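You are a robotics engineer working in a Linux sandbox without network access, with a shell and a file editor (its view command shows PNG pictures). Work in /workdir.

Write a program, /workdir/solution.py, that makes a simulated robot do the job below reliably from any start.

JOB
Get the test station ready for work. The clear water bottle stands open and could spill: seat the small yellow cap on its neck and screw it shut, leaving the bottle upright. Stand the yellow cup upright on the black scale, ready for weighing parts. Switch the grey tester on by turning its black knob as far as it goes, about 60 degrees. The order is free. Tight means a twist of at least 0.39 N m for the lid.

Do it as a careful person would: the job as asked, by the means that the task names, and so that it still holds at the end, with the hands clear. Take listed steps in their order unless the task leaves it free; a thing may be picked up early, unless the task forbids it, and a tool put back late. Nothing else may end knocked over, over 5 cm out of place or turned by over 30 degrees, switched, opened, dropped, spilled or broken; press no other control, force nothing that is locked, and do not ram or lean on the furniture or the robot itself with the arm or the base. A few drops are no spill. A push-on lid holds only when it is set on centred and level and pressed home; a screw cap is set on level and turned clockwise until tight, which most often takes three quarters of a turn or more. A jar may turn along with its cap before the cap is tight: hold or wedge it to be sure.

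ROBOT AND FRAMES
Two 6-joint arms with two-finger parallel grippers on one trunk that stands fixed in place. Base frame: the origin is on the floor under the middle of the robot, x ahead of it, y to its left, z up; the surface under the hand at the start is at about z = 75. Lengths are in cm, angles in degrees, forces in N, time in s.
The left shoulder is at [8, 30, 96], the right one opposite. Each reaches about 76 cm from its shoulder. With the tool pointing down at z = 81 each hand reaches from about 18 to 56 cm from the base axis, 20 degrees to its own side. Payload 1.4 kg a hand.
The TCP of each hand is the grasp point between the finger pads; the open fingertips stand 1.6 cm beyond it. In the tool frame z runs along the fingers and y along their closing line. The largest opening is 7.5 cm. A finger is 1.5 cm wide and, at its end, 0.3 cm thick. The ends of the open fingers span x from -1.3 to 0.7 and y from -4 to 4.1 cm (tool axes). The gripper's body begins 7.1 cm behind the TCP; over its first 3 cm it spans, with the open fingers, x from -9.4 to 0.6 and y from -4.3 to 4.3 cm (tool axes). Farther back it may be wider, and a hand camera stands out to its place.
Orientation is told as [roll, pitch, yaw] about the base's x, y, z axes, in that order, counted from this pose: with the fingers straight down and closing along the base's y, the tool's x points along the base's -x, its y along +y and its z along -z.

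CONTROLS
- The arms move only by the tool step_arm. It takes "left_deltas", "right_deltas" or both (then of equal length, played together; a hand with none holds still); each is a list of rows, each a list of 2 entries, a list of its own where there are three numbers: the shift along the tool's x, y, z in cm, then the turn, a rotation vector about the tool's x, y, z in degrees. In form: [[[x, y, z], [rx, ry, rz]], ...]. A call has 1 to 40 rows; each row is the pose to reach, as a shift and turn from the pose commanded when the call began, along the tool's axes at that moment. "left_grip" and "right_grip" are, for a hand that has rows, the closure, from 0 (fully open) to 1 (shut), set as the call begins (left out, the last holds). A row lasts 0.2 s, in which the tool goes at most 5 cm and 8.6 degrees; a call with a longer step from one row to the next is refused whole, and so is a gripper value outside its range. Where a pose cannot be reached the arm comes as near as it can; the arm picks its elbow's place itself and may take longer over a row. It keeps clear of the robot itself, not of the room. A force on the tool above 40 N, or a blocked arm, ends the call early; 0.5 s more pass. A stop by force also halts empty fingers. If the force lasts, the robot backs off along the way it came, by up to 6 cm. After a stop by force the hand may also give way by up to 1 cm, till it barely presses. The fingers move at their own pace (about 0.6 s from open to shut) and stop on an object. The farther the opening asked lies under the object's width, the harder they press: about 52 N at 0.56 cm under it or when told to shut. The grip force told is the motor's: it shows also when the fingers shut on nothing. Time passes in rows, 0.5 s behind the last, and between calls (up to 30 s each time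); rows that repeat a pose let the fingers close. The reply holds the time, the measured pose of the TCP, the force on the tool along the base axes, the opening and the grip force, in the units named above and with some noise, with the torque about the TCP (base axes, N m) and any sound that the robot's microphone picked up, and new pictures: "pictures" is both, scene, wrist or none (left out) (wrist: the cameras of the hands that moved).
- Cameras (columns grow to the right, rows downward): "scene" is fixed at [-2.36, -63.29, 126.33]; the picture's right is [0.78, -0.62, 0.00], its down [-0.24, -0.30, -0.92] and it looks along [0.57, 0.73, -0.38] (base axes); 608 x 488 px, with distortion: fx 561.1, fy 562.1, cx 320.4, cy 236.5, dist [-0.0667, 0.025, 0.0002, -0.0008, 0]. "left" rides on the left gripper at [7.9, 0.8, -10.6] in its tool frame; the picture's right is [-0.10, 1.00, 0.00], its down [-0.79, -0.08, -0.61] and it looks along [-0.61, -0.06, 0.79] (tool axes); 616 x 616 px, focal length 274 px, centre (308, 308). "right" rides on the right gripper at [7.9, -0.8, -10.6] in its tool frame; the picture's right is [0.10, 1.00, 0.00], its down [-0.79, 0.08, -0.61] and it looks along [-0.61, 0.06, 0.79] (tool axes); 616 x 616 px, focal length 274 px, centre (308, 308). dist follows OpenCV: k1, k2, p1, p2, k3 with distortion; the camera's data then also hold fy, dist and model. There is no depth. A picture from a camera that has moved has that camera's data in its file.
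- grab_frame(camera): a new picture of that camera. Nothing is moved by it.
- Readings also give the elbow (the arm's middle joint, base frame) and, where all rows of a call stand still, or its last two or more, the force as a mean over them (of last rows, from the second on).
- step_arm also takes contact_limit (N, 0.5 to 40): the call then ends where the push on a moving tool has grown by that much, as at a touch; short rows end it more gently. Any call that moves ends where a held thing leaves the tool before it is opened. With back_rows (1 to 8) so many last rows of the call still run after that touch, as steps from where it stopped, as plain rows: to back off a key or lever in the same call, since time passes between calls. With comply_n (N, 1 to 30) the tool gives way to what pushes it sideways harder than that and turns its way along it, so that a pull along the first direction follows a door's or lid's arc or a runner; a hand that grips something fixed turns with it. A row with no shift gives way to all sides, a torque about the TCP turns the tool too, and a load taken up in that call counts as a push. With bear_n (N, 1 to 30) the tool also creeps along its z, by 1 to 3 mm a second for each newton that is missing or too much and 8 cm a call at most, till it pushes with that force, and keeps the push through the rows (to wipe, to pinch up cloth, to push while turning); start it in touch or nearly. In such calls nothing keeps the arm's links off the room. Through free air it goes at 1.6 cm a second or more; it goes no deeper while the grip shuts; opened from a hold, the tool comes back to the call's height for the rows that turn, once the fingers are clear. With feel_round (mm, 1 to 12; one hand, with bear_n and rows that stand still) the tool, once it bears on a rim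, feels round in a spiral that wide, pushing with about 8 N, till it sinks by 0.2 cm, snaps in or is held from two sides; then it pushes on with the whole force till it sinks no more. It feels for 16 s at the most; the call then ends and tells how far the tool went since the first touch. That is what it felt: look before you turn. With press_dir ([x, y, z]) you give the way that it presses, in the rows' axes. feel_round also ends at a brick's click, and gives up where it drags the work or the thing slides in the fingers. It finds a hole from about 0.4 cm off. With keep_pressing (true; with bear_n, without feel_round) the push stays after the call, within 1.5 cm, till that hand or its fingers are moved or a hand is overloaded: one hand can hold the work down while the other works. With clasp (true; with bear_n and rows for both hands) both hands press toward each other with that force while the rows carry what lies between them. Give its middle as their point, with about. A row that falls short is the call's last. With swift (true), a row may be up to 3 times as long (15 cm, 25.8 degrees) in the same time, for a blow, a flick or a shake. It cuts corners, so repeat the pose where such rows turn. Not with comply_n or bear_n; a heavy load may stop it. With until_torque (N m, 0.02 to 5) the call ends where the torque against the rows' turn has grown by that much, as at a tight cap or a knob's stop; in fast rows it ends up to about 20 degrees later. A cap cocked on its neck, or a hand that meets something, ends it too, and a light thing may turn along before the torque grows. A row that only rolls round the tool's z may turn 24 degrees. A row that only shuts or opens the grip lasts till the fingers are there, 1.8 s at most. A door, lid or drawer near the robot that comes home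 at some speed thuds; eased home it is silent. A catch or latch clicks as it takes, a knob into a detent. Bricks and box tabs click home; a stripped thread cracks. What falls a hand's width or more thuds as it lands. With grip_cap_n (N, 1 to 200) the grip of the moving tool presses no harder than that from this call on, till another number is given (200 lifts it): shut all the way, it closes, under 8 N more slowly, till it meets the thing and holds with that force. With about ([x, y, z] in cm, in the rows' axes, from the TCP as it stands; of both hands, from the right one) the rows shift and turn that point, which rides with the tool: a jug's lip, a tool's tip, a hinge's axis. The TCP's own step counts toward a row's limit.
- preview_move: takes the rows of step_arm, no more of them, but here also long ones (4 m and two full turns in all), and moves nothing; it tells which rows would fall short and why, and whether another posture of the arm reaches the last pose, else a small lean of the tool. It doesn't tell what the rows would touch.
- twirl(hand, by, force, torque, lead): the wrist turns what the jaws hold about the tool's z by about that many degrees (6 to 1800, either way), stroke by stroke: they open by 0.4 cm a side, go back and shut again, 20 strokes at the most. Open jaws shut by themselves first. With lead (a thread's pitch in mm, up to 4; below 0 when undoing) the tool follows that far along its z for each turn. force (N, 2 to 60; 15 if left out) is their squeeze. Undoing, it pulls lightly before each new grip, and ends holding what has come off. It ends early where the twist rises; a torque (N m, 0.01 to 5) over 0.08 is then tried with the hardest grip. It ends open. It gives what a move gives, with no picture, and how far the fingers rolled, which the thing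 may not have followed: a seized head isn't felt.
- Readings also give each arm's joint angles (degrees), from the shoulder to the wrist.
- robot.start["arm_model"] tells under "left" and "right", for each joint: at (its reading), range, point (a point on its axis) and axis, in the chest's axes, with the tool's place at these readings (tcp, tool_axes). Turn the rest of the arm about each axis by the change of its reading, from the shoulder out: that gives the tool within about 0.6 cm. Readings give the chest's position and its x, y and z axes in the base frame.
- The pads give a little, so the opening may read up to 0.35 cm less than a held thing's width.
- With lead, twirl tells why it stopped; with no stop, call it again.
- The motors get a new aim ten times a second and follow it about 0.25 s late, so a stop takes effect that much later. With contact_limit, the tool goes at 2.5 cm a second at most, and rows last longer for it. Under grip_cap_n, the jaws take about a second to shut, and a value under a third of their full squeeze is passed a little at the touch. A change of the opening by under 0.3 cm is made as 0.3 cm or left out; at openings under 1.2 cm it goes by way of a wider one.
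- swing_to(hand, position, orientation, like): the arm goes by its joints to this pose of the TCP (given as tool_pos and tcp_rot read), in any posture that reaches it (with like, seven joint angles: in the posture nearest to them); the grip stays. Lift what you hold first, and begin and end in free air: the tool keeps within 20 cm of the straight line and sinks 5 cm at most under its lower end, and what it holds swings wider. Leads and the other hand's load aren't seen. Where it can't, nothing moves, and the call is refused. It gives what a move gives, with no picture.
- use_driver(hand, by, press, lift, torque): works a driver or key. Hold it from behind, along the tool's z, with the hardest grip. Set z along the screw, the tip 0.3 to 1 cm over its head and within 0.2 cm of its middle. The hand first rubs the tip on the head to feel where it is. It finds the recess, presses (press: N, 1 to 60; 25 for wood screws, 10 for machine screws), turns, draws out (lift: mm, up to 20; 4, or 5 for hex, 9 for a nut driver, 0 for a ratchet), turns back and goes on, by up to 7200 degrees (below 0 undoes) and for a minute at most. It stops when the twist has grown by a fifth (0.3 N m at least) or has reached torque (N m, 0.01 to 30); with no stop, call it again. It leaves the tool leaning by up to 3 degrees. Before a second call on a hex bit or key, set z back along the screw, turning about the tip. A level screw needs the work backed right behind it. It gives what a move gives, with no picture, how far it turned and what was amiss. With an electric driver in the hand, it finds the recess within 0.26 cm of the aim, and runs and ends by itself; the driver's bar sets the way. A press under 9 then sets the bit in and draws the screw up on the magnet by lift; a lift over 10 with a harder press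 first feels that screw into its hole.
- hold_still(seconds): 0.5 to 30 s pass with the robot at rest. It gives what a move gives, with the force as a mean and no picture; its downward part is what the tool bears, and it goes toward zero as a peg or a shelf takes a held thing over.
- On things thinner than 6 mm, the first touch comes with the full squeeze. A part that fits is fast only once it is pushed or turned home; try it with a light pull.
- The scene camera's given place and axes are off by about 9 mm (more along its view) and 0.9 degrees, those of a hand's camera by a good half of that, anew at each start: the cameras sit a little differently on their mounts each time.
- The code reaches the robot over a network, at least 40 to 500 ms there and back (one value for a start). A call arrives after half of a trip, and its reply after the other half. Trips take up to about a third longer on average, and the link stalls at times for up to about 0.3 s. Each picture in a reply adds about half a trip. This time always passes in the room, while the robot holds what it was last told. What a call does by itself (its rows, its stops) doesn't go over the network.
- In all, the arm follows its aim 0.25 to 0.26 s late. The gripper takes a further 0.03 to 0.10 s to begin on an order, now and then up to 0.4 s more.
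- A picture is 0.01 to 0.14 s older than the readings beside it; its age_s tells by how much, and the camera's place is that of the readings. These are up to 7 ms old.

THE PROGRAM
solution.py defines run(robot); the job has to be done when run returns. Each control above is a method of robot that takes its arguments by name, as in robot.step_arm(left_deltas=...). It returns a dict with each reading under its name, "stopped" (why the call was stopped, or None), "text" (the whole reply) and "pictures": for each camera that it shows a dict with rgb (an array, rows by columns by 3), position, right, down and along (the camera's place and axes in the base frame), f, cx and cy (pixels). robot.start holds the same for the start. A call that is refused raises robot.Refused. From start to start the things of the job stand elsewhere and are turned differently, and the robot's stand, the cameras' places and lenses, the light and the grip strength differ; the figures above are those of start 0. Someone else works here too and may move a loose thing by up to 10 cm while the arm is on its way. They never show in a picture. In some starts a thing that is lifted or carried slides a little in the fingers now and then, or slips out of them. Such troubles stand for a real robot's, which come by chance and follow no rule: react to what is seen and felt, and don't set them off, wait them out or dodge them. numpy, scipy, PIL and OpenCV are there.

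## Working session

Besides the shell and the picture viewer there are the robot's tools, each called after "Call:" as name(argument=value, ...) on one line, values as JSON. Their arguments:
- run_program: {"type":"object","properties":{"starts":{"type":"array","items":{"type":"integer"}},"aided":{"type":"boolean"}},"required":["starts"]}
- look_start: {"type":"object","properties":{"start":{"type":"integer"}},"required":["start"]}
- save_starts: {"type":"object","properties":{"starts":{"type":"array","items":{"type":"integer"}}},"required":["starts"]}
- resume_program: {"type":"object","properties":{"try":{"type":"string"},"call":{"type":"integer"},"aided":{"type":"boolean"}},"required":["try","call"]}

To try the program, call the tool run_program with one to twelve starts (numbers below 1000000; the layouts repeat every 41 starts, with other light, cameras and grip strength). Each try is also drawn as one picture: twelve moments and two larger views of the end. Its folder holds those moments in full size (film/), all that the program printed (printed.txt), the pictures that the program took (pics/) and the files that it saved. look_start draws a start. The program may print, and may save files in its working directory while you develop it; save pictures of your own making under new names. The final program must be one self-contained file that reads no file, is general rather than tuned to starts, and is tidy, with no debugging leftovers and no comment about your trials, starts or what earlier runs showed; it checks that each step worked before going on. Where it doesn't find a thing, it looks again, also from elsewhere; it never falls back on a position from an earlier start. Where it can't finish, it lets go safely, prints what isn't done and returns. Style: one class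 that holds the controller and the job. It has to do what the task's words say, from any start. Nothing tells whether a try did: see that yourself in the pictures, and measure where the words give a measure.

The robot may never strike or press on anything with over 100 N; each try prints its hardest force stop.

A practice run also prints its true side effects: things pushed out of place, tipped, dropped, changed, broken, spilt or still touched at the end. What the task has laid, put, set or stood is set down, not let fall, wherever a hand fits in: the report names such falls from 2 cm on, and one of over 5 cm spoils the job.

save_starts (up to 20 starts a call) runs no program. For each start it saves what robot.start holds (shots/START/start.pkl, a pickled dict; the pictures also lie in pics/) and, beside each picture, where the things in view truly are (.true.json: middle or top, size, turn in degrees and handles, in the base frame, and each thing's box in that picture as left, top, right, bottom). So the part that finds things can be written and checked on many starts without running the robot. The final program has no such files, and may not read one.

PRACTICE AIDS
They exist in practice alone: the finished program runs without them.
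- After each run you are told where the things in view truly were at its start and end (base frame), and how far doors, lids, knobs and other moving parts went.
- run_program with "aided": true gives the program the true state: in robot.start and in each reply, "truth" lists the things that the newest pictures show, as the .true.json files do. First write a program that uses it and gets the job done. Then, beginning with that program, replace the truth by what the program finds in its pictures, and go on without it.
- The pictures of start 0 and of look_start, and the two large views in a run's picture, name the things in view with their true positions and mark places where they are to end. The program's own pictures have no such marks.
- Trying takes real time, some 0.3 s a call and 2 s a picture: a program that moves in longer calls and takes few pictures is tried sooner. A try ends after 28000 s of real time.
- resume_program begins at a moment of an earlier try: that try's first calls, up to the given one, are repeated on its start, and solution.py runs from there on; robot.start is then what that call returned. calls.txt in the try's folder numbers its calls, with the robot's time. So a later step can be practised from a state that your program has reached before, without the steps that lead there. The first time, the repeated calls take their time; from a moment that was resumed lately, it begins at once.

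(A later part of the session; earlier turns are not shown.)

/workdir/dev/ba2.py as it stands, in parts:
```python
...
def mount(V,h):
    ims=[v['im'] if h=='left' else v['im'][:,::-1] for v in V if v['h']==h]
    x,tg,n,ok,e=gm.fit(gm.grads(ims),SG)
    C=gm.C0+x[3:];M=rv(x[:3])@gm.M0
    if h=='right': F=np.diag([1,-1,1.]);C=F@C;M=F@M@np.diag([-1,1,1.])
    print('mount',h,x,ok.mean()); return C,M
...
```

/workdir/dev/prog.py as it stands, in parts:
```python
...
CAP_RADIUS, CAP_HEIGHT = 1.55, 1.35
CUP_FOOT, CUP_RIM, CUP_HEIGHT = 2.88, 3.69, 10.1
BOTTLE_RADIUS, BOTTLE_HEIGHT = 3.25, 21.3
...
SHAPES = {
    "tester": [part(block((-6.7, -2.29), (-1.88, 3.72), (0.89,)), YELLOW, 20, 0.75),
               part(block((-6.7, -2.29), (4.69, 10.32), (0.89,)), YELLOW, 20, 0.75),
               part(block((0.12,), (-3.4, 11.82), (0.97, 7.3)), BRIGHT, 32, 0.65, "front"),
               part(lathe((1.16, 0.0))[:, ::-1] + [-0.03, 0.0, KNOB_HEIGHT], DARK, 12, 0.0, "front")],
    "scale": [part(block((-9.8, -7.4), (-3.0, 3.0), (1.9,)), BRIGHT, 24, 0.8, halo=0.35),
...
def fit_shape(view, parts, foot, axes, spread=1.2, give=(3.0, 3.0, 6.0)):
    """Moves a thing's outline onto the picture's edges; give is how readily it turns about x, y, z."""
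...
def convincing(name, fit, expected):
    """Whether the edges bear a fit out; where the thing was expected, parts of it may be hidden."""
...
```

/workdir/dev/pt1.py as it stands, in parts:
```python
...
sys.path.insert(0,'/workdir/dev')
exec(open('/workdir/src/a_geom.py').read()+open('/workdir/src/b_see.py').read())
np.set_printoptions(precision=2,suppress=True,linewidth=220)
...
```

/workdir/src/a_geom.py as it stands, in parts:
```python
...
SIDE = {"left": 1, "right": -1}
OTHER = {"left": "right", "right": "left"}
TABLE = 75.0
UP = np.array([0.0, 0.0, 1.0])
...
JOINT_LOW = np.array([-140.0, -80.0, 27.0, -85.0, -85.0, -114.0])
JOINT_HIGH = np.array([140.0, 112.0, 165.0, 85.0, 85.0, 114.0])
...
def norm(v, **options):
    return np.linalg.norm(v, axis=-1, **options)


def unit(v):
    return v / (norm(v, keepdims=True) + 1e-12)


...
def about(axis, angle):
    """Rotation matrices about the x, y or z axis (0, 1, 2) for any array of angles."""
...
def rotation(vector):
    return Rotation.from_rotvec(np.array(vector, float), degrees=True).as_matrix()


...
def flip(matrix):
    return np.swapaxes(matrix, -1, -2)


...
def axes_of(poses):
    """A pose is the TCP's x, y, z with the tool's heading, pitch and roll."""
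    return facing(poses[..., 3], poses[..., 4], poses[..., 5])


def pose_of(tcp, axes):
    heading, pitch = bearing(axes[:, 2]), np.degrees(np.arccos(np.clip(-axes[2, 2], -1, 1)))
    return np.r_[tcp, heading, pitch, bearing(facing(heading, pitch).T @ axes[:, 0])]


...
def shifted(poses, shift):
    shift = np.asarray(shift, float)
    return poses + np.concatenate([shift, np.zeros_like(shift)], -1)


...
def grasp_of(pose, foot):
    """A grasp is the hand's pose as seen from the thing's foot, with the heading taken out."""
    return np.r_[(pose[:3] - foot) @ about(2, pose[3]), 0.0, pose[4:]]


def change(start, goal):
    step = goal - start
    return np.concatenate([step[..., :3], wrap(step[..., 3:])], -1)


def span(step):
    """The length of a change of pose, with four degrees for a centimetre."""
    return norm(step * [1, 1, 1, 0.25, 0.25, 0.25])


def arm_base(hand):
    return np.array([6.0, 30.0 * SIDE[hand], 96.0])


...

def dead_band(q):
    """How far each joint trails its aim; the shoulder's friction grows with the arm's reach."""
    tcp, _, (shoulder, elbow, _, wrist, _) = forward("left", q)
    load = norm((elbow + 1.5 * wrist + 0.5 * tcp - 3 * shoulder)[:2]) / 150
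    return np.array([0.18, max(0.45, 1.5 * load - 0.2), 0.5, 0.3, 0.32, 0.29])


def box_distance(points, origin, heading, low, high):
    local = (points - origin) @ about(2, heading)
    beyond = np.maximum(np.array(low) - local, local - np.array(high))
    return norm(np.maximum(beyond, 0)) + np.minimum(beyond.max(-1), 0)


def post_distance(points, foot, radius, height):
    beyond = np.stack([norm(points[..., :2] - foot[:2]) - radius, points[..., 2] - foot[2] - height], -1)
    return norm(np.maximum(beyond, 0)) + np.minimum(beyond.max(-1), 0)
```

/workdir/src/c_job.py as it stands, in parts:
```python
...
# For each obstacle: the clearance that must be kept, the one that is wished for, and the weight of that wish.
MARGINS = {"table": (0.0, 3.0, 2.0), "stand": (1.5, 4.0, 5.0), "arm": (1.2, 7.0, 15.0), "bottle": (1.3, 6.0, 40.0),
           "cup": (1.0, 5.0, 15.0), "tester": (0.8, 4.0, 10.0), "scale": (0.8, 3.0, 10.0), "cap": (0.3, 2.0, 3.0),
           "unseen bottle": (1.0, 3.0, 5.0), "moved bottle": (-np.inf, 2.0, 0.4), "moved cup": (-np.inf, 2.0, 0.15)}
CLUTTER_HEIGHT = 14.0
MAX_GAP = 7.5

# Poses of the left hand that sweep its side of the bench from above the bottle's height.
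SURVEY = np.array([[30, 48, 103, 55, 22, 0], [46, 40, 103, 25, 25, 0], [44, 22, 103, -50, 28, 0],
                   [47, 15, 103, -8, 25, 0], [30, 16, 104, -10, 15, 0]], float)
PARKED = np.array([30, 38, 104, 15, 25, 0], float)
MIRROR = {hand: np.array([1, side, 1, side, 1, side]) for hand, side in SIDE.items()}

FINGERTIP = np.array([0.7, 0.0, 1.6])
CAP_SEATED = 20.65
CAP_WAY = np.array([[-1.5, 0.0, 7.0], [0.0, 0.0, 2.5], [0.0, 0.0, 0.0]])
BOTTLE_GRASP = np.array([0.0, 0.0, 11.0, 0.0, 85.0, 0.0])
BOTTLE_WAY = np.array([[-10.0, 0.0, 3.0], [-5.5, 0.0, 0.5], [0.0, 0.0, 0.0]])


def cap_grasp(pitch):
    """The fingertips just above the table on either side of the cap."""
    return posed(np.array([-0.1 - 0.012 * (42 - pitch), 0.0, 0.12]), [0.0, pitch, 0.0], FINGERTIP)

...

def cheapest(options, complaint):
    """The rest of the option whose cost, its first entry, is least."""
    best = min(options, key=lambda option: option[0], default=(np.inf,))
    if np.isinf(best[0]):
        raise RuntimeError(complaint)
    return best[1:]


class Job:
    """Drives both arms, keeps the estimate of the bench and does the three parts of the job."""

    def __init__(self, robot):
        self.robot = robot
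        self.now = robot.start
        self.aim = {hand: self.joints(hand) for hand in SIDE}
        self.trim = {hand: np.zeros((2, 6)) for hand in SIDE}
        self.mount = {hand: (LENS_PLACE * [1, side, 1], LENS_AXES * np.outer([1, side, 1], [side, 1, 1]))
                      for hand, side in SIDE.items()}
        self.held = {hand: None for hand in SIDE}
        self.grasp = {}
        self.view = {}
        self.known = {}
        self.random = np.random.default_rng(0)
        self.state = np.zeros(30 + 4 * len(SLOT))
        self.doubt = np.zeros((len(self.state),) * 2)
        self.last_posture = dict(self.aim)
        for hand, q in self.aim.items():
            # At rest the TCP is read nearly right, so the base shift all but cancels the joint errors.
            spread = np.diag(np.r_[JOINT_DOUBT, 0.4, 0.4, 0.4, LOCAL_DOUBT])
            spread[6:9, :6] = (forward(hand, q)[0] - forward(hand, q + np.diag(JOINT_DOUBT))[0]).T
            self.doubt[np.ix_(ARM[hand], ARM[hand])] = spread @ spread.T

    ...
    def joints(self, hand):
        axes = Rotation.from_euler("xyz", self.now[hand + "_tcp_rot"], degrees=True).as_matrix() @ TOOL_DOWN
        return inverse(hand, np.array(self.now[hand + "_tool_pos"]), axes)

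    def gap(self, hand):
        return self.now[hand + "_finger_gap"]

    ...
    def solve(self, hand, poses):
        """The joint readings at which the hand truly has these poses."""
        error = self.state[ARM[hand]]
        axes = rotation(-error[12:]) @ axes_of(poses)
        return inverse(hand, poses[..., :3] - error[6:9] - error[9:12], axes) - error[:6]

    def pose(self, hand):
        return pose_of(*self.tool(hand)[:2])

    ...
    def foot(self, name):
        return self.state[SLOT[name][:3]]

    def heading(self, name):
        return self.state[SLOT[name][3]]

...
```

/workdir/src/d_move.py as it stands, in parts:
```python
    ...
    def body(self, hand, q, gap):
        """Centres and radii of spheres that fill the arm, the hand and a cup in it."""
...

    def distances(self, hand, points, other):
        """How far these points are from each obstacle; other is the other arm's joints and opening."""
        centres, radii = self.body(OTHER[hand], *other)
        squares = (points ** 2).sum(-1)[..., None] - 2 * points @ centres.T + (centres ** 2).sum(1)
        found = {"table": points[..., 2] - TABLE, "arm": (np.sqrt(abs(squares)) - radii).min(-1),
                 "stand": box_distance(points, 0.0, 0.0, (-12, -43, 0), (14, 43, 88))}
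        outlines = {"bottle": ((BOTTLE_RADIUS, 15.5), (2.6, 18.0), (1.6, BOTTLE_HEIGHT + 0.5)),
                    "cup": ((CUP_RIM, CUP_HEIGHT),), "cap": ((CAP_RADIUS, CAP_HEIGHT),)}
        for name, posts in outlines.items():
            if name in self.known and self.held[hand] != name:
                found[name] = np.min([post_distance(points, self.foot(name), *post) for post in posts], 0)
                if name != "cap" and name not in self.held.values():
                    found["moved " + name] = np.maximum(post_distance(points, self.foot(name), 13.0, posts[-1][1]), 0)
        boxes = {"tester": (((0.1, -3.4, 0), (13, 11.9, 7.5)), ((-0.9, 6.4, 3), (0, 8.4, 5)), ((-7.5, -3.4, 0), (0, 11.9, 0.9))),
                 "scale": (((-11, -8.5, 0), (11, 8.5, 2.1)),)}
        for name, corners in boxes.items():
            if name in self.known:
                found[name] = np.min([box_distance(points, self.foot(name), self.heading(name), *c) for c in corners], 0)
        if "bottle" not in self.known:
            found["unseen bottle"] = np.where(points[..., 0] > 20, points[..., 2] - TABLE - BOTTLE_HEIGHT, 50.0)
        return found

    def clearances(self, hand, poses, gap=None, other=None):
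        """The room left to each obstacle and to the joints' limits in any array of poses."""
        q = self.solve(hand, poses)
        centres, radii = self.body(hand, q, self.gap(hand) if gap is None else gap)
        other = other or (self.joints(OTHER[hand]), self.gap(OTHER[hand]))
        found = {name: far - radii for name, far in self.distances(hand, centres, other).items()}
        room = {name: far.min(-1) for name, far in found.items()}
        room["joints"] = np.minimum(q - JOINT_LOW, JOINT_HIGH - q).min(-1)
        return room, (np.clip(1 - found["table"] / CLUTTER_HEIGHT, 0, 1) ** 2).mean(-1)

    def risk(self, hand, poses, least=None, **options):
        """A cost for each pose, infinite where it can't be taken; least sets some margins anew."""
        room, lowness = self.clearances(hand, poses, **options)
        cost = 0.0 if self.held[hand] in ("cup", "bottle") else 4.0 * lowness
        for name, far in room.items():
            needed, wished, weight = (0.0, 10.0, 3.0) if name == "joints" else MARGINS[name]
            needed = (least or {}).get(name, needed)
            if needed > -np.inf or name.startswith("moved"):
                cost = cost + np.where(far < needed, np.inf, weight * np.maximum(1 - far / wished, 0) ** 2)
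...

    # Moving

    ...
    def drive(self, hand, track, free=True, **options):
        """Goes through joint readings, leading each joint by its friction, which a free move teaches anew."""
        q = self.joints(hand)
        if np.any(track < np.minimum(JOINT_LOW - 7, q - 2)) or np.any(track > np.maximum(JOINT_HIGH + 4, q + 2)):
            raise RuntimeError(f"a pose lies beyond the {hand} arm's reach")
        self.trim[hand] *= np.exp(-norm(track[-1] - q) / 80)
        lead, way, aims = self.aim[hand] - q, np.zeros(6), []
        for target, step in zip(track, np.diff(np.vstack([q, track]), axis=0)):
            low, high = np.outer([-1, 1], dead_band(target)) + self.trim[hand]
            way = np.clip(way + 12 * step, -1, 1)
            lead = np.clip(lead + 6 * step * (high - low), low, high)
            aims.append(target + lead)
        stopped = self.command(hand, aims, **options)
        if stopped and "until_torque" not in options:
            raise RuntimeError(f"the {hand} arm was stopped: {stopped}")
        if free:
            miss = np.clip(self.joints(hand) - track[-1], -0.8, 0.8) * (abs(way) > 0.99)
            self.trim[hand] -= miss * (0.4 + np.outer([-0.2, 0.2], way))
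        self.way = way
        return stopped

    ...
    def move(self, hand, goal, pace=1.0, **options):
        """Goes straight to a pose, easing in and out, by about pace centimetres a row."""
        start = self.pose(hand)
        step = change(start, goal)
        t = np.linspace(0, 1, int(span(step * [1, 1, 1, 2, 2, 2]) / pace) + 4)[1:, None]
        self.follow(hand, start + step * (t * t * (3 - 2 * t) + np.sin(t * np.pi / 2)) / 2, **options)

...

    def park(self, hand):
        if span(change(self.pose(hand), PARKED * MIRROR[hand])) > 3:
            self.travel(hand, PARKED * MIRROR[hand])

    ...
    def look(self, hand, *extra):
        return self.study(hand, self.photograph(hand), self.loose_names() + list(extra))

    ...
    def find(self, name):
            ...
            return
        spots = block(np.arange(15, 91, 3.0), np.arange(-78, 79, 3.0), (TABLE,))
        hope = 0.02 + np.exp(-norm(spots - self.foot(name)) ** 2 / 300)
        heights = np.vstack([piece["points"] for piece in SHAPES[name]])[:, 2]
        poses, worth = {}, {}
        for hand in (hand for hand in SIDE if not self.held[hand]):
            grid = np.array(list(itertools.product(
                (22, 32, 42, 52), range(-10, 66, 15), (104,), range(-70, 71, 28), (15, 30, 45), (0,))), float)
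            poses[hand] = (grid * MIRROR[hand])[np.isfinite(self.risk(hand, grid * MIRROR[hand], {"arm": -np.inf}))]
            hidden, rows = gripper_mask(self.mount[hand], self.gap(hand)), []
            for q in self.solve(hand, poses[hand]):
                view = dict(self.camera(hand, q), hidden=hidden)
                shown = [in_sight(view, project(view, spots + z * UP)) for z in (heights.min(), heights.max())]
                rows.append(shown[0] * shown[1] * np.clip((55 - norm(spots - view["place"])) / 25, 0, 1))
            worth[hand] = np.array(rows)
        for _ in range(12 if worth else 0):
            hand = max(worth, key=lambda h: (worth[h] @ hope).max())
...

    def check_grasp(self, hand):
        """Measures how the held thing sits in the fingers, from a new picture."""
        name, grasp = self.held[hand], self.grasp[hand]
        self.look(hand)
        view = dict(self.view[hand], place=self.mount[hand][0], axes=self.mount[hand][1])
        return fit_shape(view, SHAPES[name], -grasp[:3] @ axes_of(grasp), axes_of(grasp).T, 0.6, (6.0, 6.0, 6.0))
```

```bash
cd /workdir && python3 - <<'E'
import re
p='src/d_move.py';s=open(p).read()
a=s.index('    def distances(');b=s.index('    # Moving')
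s=s[:a]+'''    def distances(self, hand, points, other):
        """How far these points are from each obstacle; other is the other arm's joints and opening, if it counts."""
        found = {"table": points[..., 2] - TABLE, "stand": box_distance(points, 0.0, 0.0, (-12, -43, 0), (14, 43, 88))}
        if other:
            centres, radii = self.body(OTHER[hand], *other)
            squares = (points ** 2).sum(-1)[..., None] - 2 * points @ centres.T + (centres ** 2).sum(1)
            found["arm"] = (np.sqrt(abs(squares)) - radii).min(-1)
        for name, posts in POSTS.items():
            if name in self.known and self.held[hand] != name:
                found[name] = np.min([post_distance(points, self.foot(name), *post) for post in posts], 0)
                if name != "cap" and name not in self.held.values():
                    found["moved " + name] = np.maximum(post_distance(points, self.foot(name), 13.0, posts[-1][1]), 0)
        for name, boxes in BOXES.items():
            if name in self.known:
                found[name] = np.min([box_distance(points, self.foot(name), self.heading(name), *b) for b in boxes], 0)
        if "bottle" not in self.known:
            found["unseen bottle"] = np.where(points[..., 0] > 20, points[..., 2] - TABLE - BOTTLE_HEIGHT, 50.0)
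        return found

    def clearances(self, hand, q, gap=None, other=None):
        """The room left to each obstacle for any array of joint readings, and how low the arm then is."""
        centres, radii = self.body(hand, q, self.gap(hand) if gap is None else gap)
        other = (self.joints(OTHER[hand]), self.gap(OTHER[hand])) if other is None else other
        found = {name: far - radii for name, far in self.distances(hand, centres, other).items()}
        room = {name: far.min(-1) for name, far in found.items()}
        return dict(room, joints=joint_slack(q)), (np.clip(1 - found["table"] / CLUTTER_HEIGHT, 0, 1) ** 2).mean(-1)

    def risk(self, hand, poses, least=None, **options):
        """A cost for each pose, infinite where it can't be taken; least sets some margins anew or lifts them."""
        least, q = least or {}, self.solve(hand, poses)
        able = joint_slack(q) >= least.get("joints", 0.0)
        room, lowness = self.clearances(hand, q[able], **options)
        cost = np.full(able.shape, np.inf)
        cost[able] = lowness * 4.0 * (self.held[hand] not in ("cup", "bottle"))
        for name, far in room.items():
            needed, wished, weight = MARGINS[name]
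            needed = least.get(name, needed)
            if needed is not None:
                cost[able] += np.where(far < needed, np.inf, weight * np.maximum(1 - far / wished, 0) ** 2)
        return cost

    def route(self, hand, goal):
        """The stops of a cheap clear way to a pose; a cup in the hand is kept upright."""
        start = self.pose(hand)
        ends = self.clearances(hand, self.solve(hand, np.array([start, goal])))[0]
        least = {name: min(MARGINS[name][0], far.min() - 0.3) for name, far in ends.items()}
        for count in (25, 50, 100):
            stops = start + self.random.choice([0, 0, 0.3, 0.5, 0.7, 1, 1], (20 * count, 1)) * change(start, goal)
            offsets = self.random.normal(size=stops.shape) * [4, 4, 12, 20, 15, 15]
            offsets[:, 2] = abs(offsets[:, 2])
            offsets[:, :2] += unit((arm_base(hand) - stops[:, :3])[:, :2]) * self.random.uniform(0, 14, (len(stops), 1))
            if self.held[hand] == "cup":
                offsets *= [2, 2, 0.4, 1, 0, 0]
            stops = stops + offsets * self.random.uniform(0.1, 1.6, (len(stops), 1))
            lifts = [shifted(end, np.outer([4, 9, 15, 22], UP)) for end in (start, goal)]
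            stops = np.vstack(lifts + [stops[stops[:, 4] > 8]])
            risk = self.risk(hand, stops, least)
            usable = np.flatnonzero(np.isfinite(risk))
            usable = np.union1d(usable[:2 * count], usable[np.argsort(risk[usable])[:count]])
            way = self.link(hand, np.vstack([start, stops[usable], goal]), np.r_[0.0, risk[usable], 0.0], least)
            if way is not None:
                return way
        raise RuntimeError(f"the {hand} arm finds no clear way")

    def link(self, hand, stops, risk, least):
        """The cheapest chain of straight legs from the first stop to the last; legs are checked only as needed."""
        length = span(change(stops[:, None], stops))
        cost, checked = 8 + length * (1 + (risk[:, None] + risk) / 3), np.zeros(length.shape, bool)
        for _ in range(300):
            total, before = dijkstra(cost, indices=0, return_predecessors=True)
            if np.isinf(total[-1]):
                break
            way = [len(stops) - 1]
            while way[0]:
                way.insert(0, before[way[0]])
            legs = [(i, j) for i, j in zip(way, way[1:]) if not checked[i, j]]
            if not legs:
                return stops[way[1:]]
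            for i, j in legs:
                poses = stops[i] + np.linspace(0, 1, int(length[i, j] / 1.5) + 3)[:, None] * change(stops[i], stops[j])
                cost[i, j] = cost[j, i] = 8 + length[i, j] * (1 + self.risk(hand, poses, least).mean())
                checked[i, j] = checked[j, i] = True
        return None

'''+s[b:]
s=s.replace('''        self.way = way
''','')
s=s.replace('''self.risk(hand, grid * MIRROR[hand], {"arm": -np.inf})''','''self.risk(hand, grid * MIRROR[hand], other=())''')
s=s.replace('''    def park(self, hand):
''','''    def withdraw(self, hand):
        """Takes the hand back out of a tight place by the way that it came in."""
        while self.way_out[hand]:
            self.move(hand, self.way_out[hand].pop(), 0.8, free=False)

    def park(self, hand):
        self.withdraw(hand)
''')
a=s.index('    def check_grasp(')
s=s[:a]+'''    def check_grasp(self, hand):
        """Makes sure that the held thing is still there, and measures how it now sits in the fingers."""
        name, grasp = self.held[hand], self.grasp[hand]
        self.look(hand)
        view = dict(self.view[hand], place=self.mount[hand][0], axes=self.mount[hand][1])
        for spread in (0.6, 1.5):
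            fit = fit_shape(view, SHAPES[name], -grasp[:3] @ axes_of(grasp), axes_of(grasp).T, spread, (6.0, 6.0, 6.0))
            if convincing(name, fit, True):
                lean = np.cross(axes_of(grasp)[2], fit["axes"][:, 2])
                axes = rotation(np.degrees(lean) * np.clip(norm(lean) / 0.04 - 1, 0, 1)) @ axes_of(grasp).T
                self.grasp[hand] = grasp_of(pose_of(-fit["foot"] @ axes, axes.T), np.zeros(3))
                return fit
        if self.gap(hand) < GRIPS[name][1]:
            raise RuntimeError(f"the {name} has slipped out of the fingers")
'''
open(p,'w').write(s)

p='src/a_geom.py';s=open(p).read()
s=s.replace('''def dead_band(q):''','''def joint_slack(q):
    return np.minimum(q - JOINT_LOW, JOINT_HIGH - q).min(-1)


def dead_band(q):''')
open(p,'w').write(s)

p='src/c_job.py';s=open(p).read()
s=s.replace('''MARGINS = {"table": (0.0, 3.0, 2.0), "stand": (1.5, 4.0, 5.0), "arm": (1.2, 7.0, 15.0), "bottle": (1.3, 6.0, 40.0),
           "cup": (1.0, 5.0, 15.0), "tester": (0.8, 4.0, 10.0), "scale": (0.8, 3.0, 10.0), "cap": (0.3, 2.0, 3.0),
           "unseen bottle": (1.0, 3.0, 5.0), "moved bottle": (-np.inf, 2.0, 0.4), "moved cup": (-np.inf, 2.0, 0.15)}
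CLUTTER_HEIGHT = 14.0
MAX_GAP = 7.5
''','''MARGINS = {"table": (0.0, 3.0, 2.0), "stand": (1.5, 4.0, 5.0), "arm": (1.2, 7.0, 15.0), "bottle": (1.3, 6.0, 40.0),
           "cup": (1.0, 5.0, 15.0), "tester": (0.8, 4.0, 10.0), "scale": (0.8, 3.0, 10.0), "cap": (0.3, 2.0, 3.0),
           "unseen bottle": (1.0, 3.0, 5.0), "moved bottle": (-np.inf, 2.0, 0.4), "moved cup": (-np.inf, 2.0, 0.15),
           "joints": (0.0, 10.0, 3.0)}
POSTS = {"bottle": ((BOTTLE_RADIUS, 15.5), (2.6, 18.0), (1.6, BOTTLE_HEIGHT + 0.5)),
         "cup": ((CUP_RIM, CUP_HEIGHT),), "cap": ((CAP_RADIUS, CAP_HEIGHT),)}
BOXES = {"tester": (((0.1, -3.4, 0), (13, 11.9, 7.5)), ((-0.9, 7.6, 2.7), (0, 9.4, 4.5)), ((-7.5, -3.4, 0), (0, 11.9, 0.9))),
         "scale": (((-11, -8.5, 0), (11, 8.5, 2.1)),)}
CLUTTER_HEIGHT = 14.0

# For each loose thing: the opening to come in with, the least and the most it reads when held, and the squeeze.
MAX_GAP = 7.5
GRIPS = {"cup": (4.5, 0.08, 2.0, 25.0), "cap": (5.3, 2.7, 3.4, 25.0), "bottle": (MAX_GAP, 5.2, 6.8, 30.0)}
''')
s=s.replace('''CAP_WAY = np.array([[-1.5, 0.0, 7.0], [0.0, 0.0, 2.5], [0.0, 0.0, 0.0]])
BOTTLE_GRASP = np.array([0.0, 0.0, 11.0, 0.0, 85.0, 0.0])
BOTTLE_WAY = np.array([[-10.0, 0.0, 3.0], [-5.5, 0.0, 0.5], [0.0, 0.0, 0.0]])
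''','''BOTTLE_GRASP = np.array([0.0, 0.0, 11.0, 0.0, 85.0, 0.0])

# The ways in to the things, as shifts from the grasp: ahead, to the left and up.
WAYS = {"cup": np.array([[-1.0, 0.0, 8.0], [0.0, 0.0, 3.5], [0.0, 0.0, 0.0]]),
        "cap": np.array([[-1.5, 0.0, 7.0], [0.0, 0.0, 2.5], [0.0, 0.0, 0.0]]),
        "bottle": np.array([[-10.0, 0.0, 3.0], [-5.5, 0.0, 0.5], [0.0, 0.0, 0.0]])}
''')
s=s.replace('''        self.grasp = {}
''','''        self.way_out = {hand: [] for hand in SIDE}
        self.grasp = {}
''')
a=s.index('def cheapest(');b=s.index('class Job')
s=s[:a]+'''def way_in(name, poses):
    """For any array of poses at a thing, the poses by which the hand comes in."""
    return shifted(poses[..., None, :], WAYS[name] @ flip(about(2, poses[..., 3])))


def cheapest(options):
    """The option whose cost, its first entry, is least."""
    return min(options, key=lambda option: option[0], default=(np.inf,))


'''+s[b:]
open(p,'w').write(s)
E
grep -n "held thing\|leaves\|stopped" runs/*/printed.txt | head -5; grep -rh "stopped" runs/0{08,09,10,11,12,13,14,15,16,17}*/*.txt | cut -c1-200 | sort | uniq -c | sort -rn | head
```

```text
runs/005_start0/printed.txt:3:dict_keys(['stopped', 'text', 'time_s', 'left_tool_pos', 'left_tcp_rot', 'left_ft_force', 'left_torque', 'left_finger_gap', 'left_gripper_force', 'left_joint angles', 'left_elbow', 'right_tool_pos', 'right_tcp_rot', 'right_ft_force', 'right_torque', 'right_finger_gap', 'right_gripper_force', 'right_joint angles', 'right_elbow', 'chest position', 'chest axes', 'truth', 'pictures', 'arm_model'])
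runs/005_start0/printed.txt:25:dict_keys(['stopped', 'text', 'time_s', 'left_tool_pos', 'left_tcp_rot', 'left_ft_force', 'left_torque', 'left_finger_gap', 'left_gripper_force', 'left_joint angles', 'left_elbow', 'right_tool_pos', 'right_tcp_rot', 'right_ft_force', 'right_torque', 'right_finger_gap', 'right_gripper_force', 'right_joint angles', 'right_elbow', "left joints allow a turn about the tool's z of", 'chest position', 'chest axes', 'truth', 'pictures'])
runs/005_start0/printed.txt:47:left hand would fall short: row 1 (row 1: joint 4 at its end (1 is at the shoulder); short by 23.1 cm and 0.0 degrees; no clear posture reaches the last pose from here) dict_keys(['stopped', 'text', 'left hand would fall short', 'truth', 'pictures'])
runs/005_start0/printed.txt:67:taken dict_keys(['stopped', 'text', 'taken', 'truth', 'pictures'])
runs/006_start10/printed.txt:9:12.7 jgo left [67.47 16.51 81.19] err [ 3.47 -1.49 -0.81] [ 46.47  17.58 -34.69] F [3.9, -1.5, -0.3] T [0.05, 0.09, 0.11] gap 7.49 0.2 stopped in row 10 (left hand): the force on the tool passed its limit at 40 N (the readings are from after the stop); the commanded pose is now the measured one
      1 95.0 arc-60 l [50.41  8.61 98.03] lag [-0.19  0.24  0.89] [ 4.94 -2.88 59.65] F [-4.7, 2.6, 0.0] T [0.02, -0.08, -0.08] gap 3.04 30.3 stopped in row 3 (left hand): the torque grew by the amount asked;
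      1      ['stopped in row 3 (left hand): the torque grew by the amount asked; the commanded pose is now the measured one']
```

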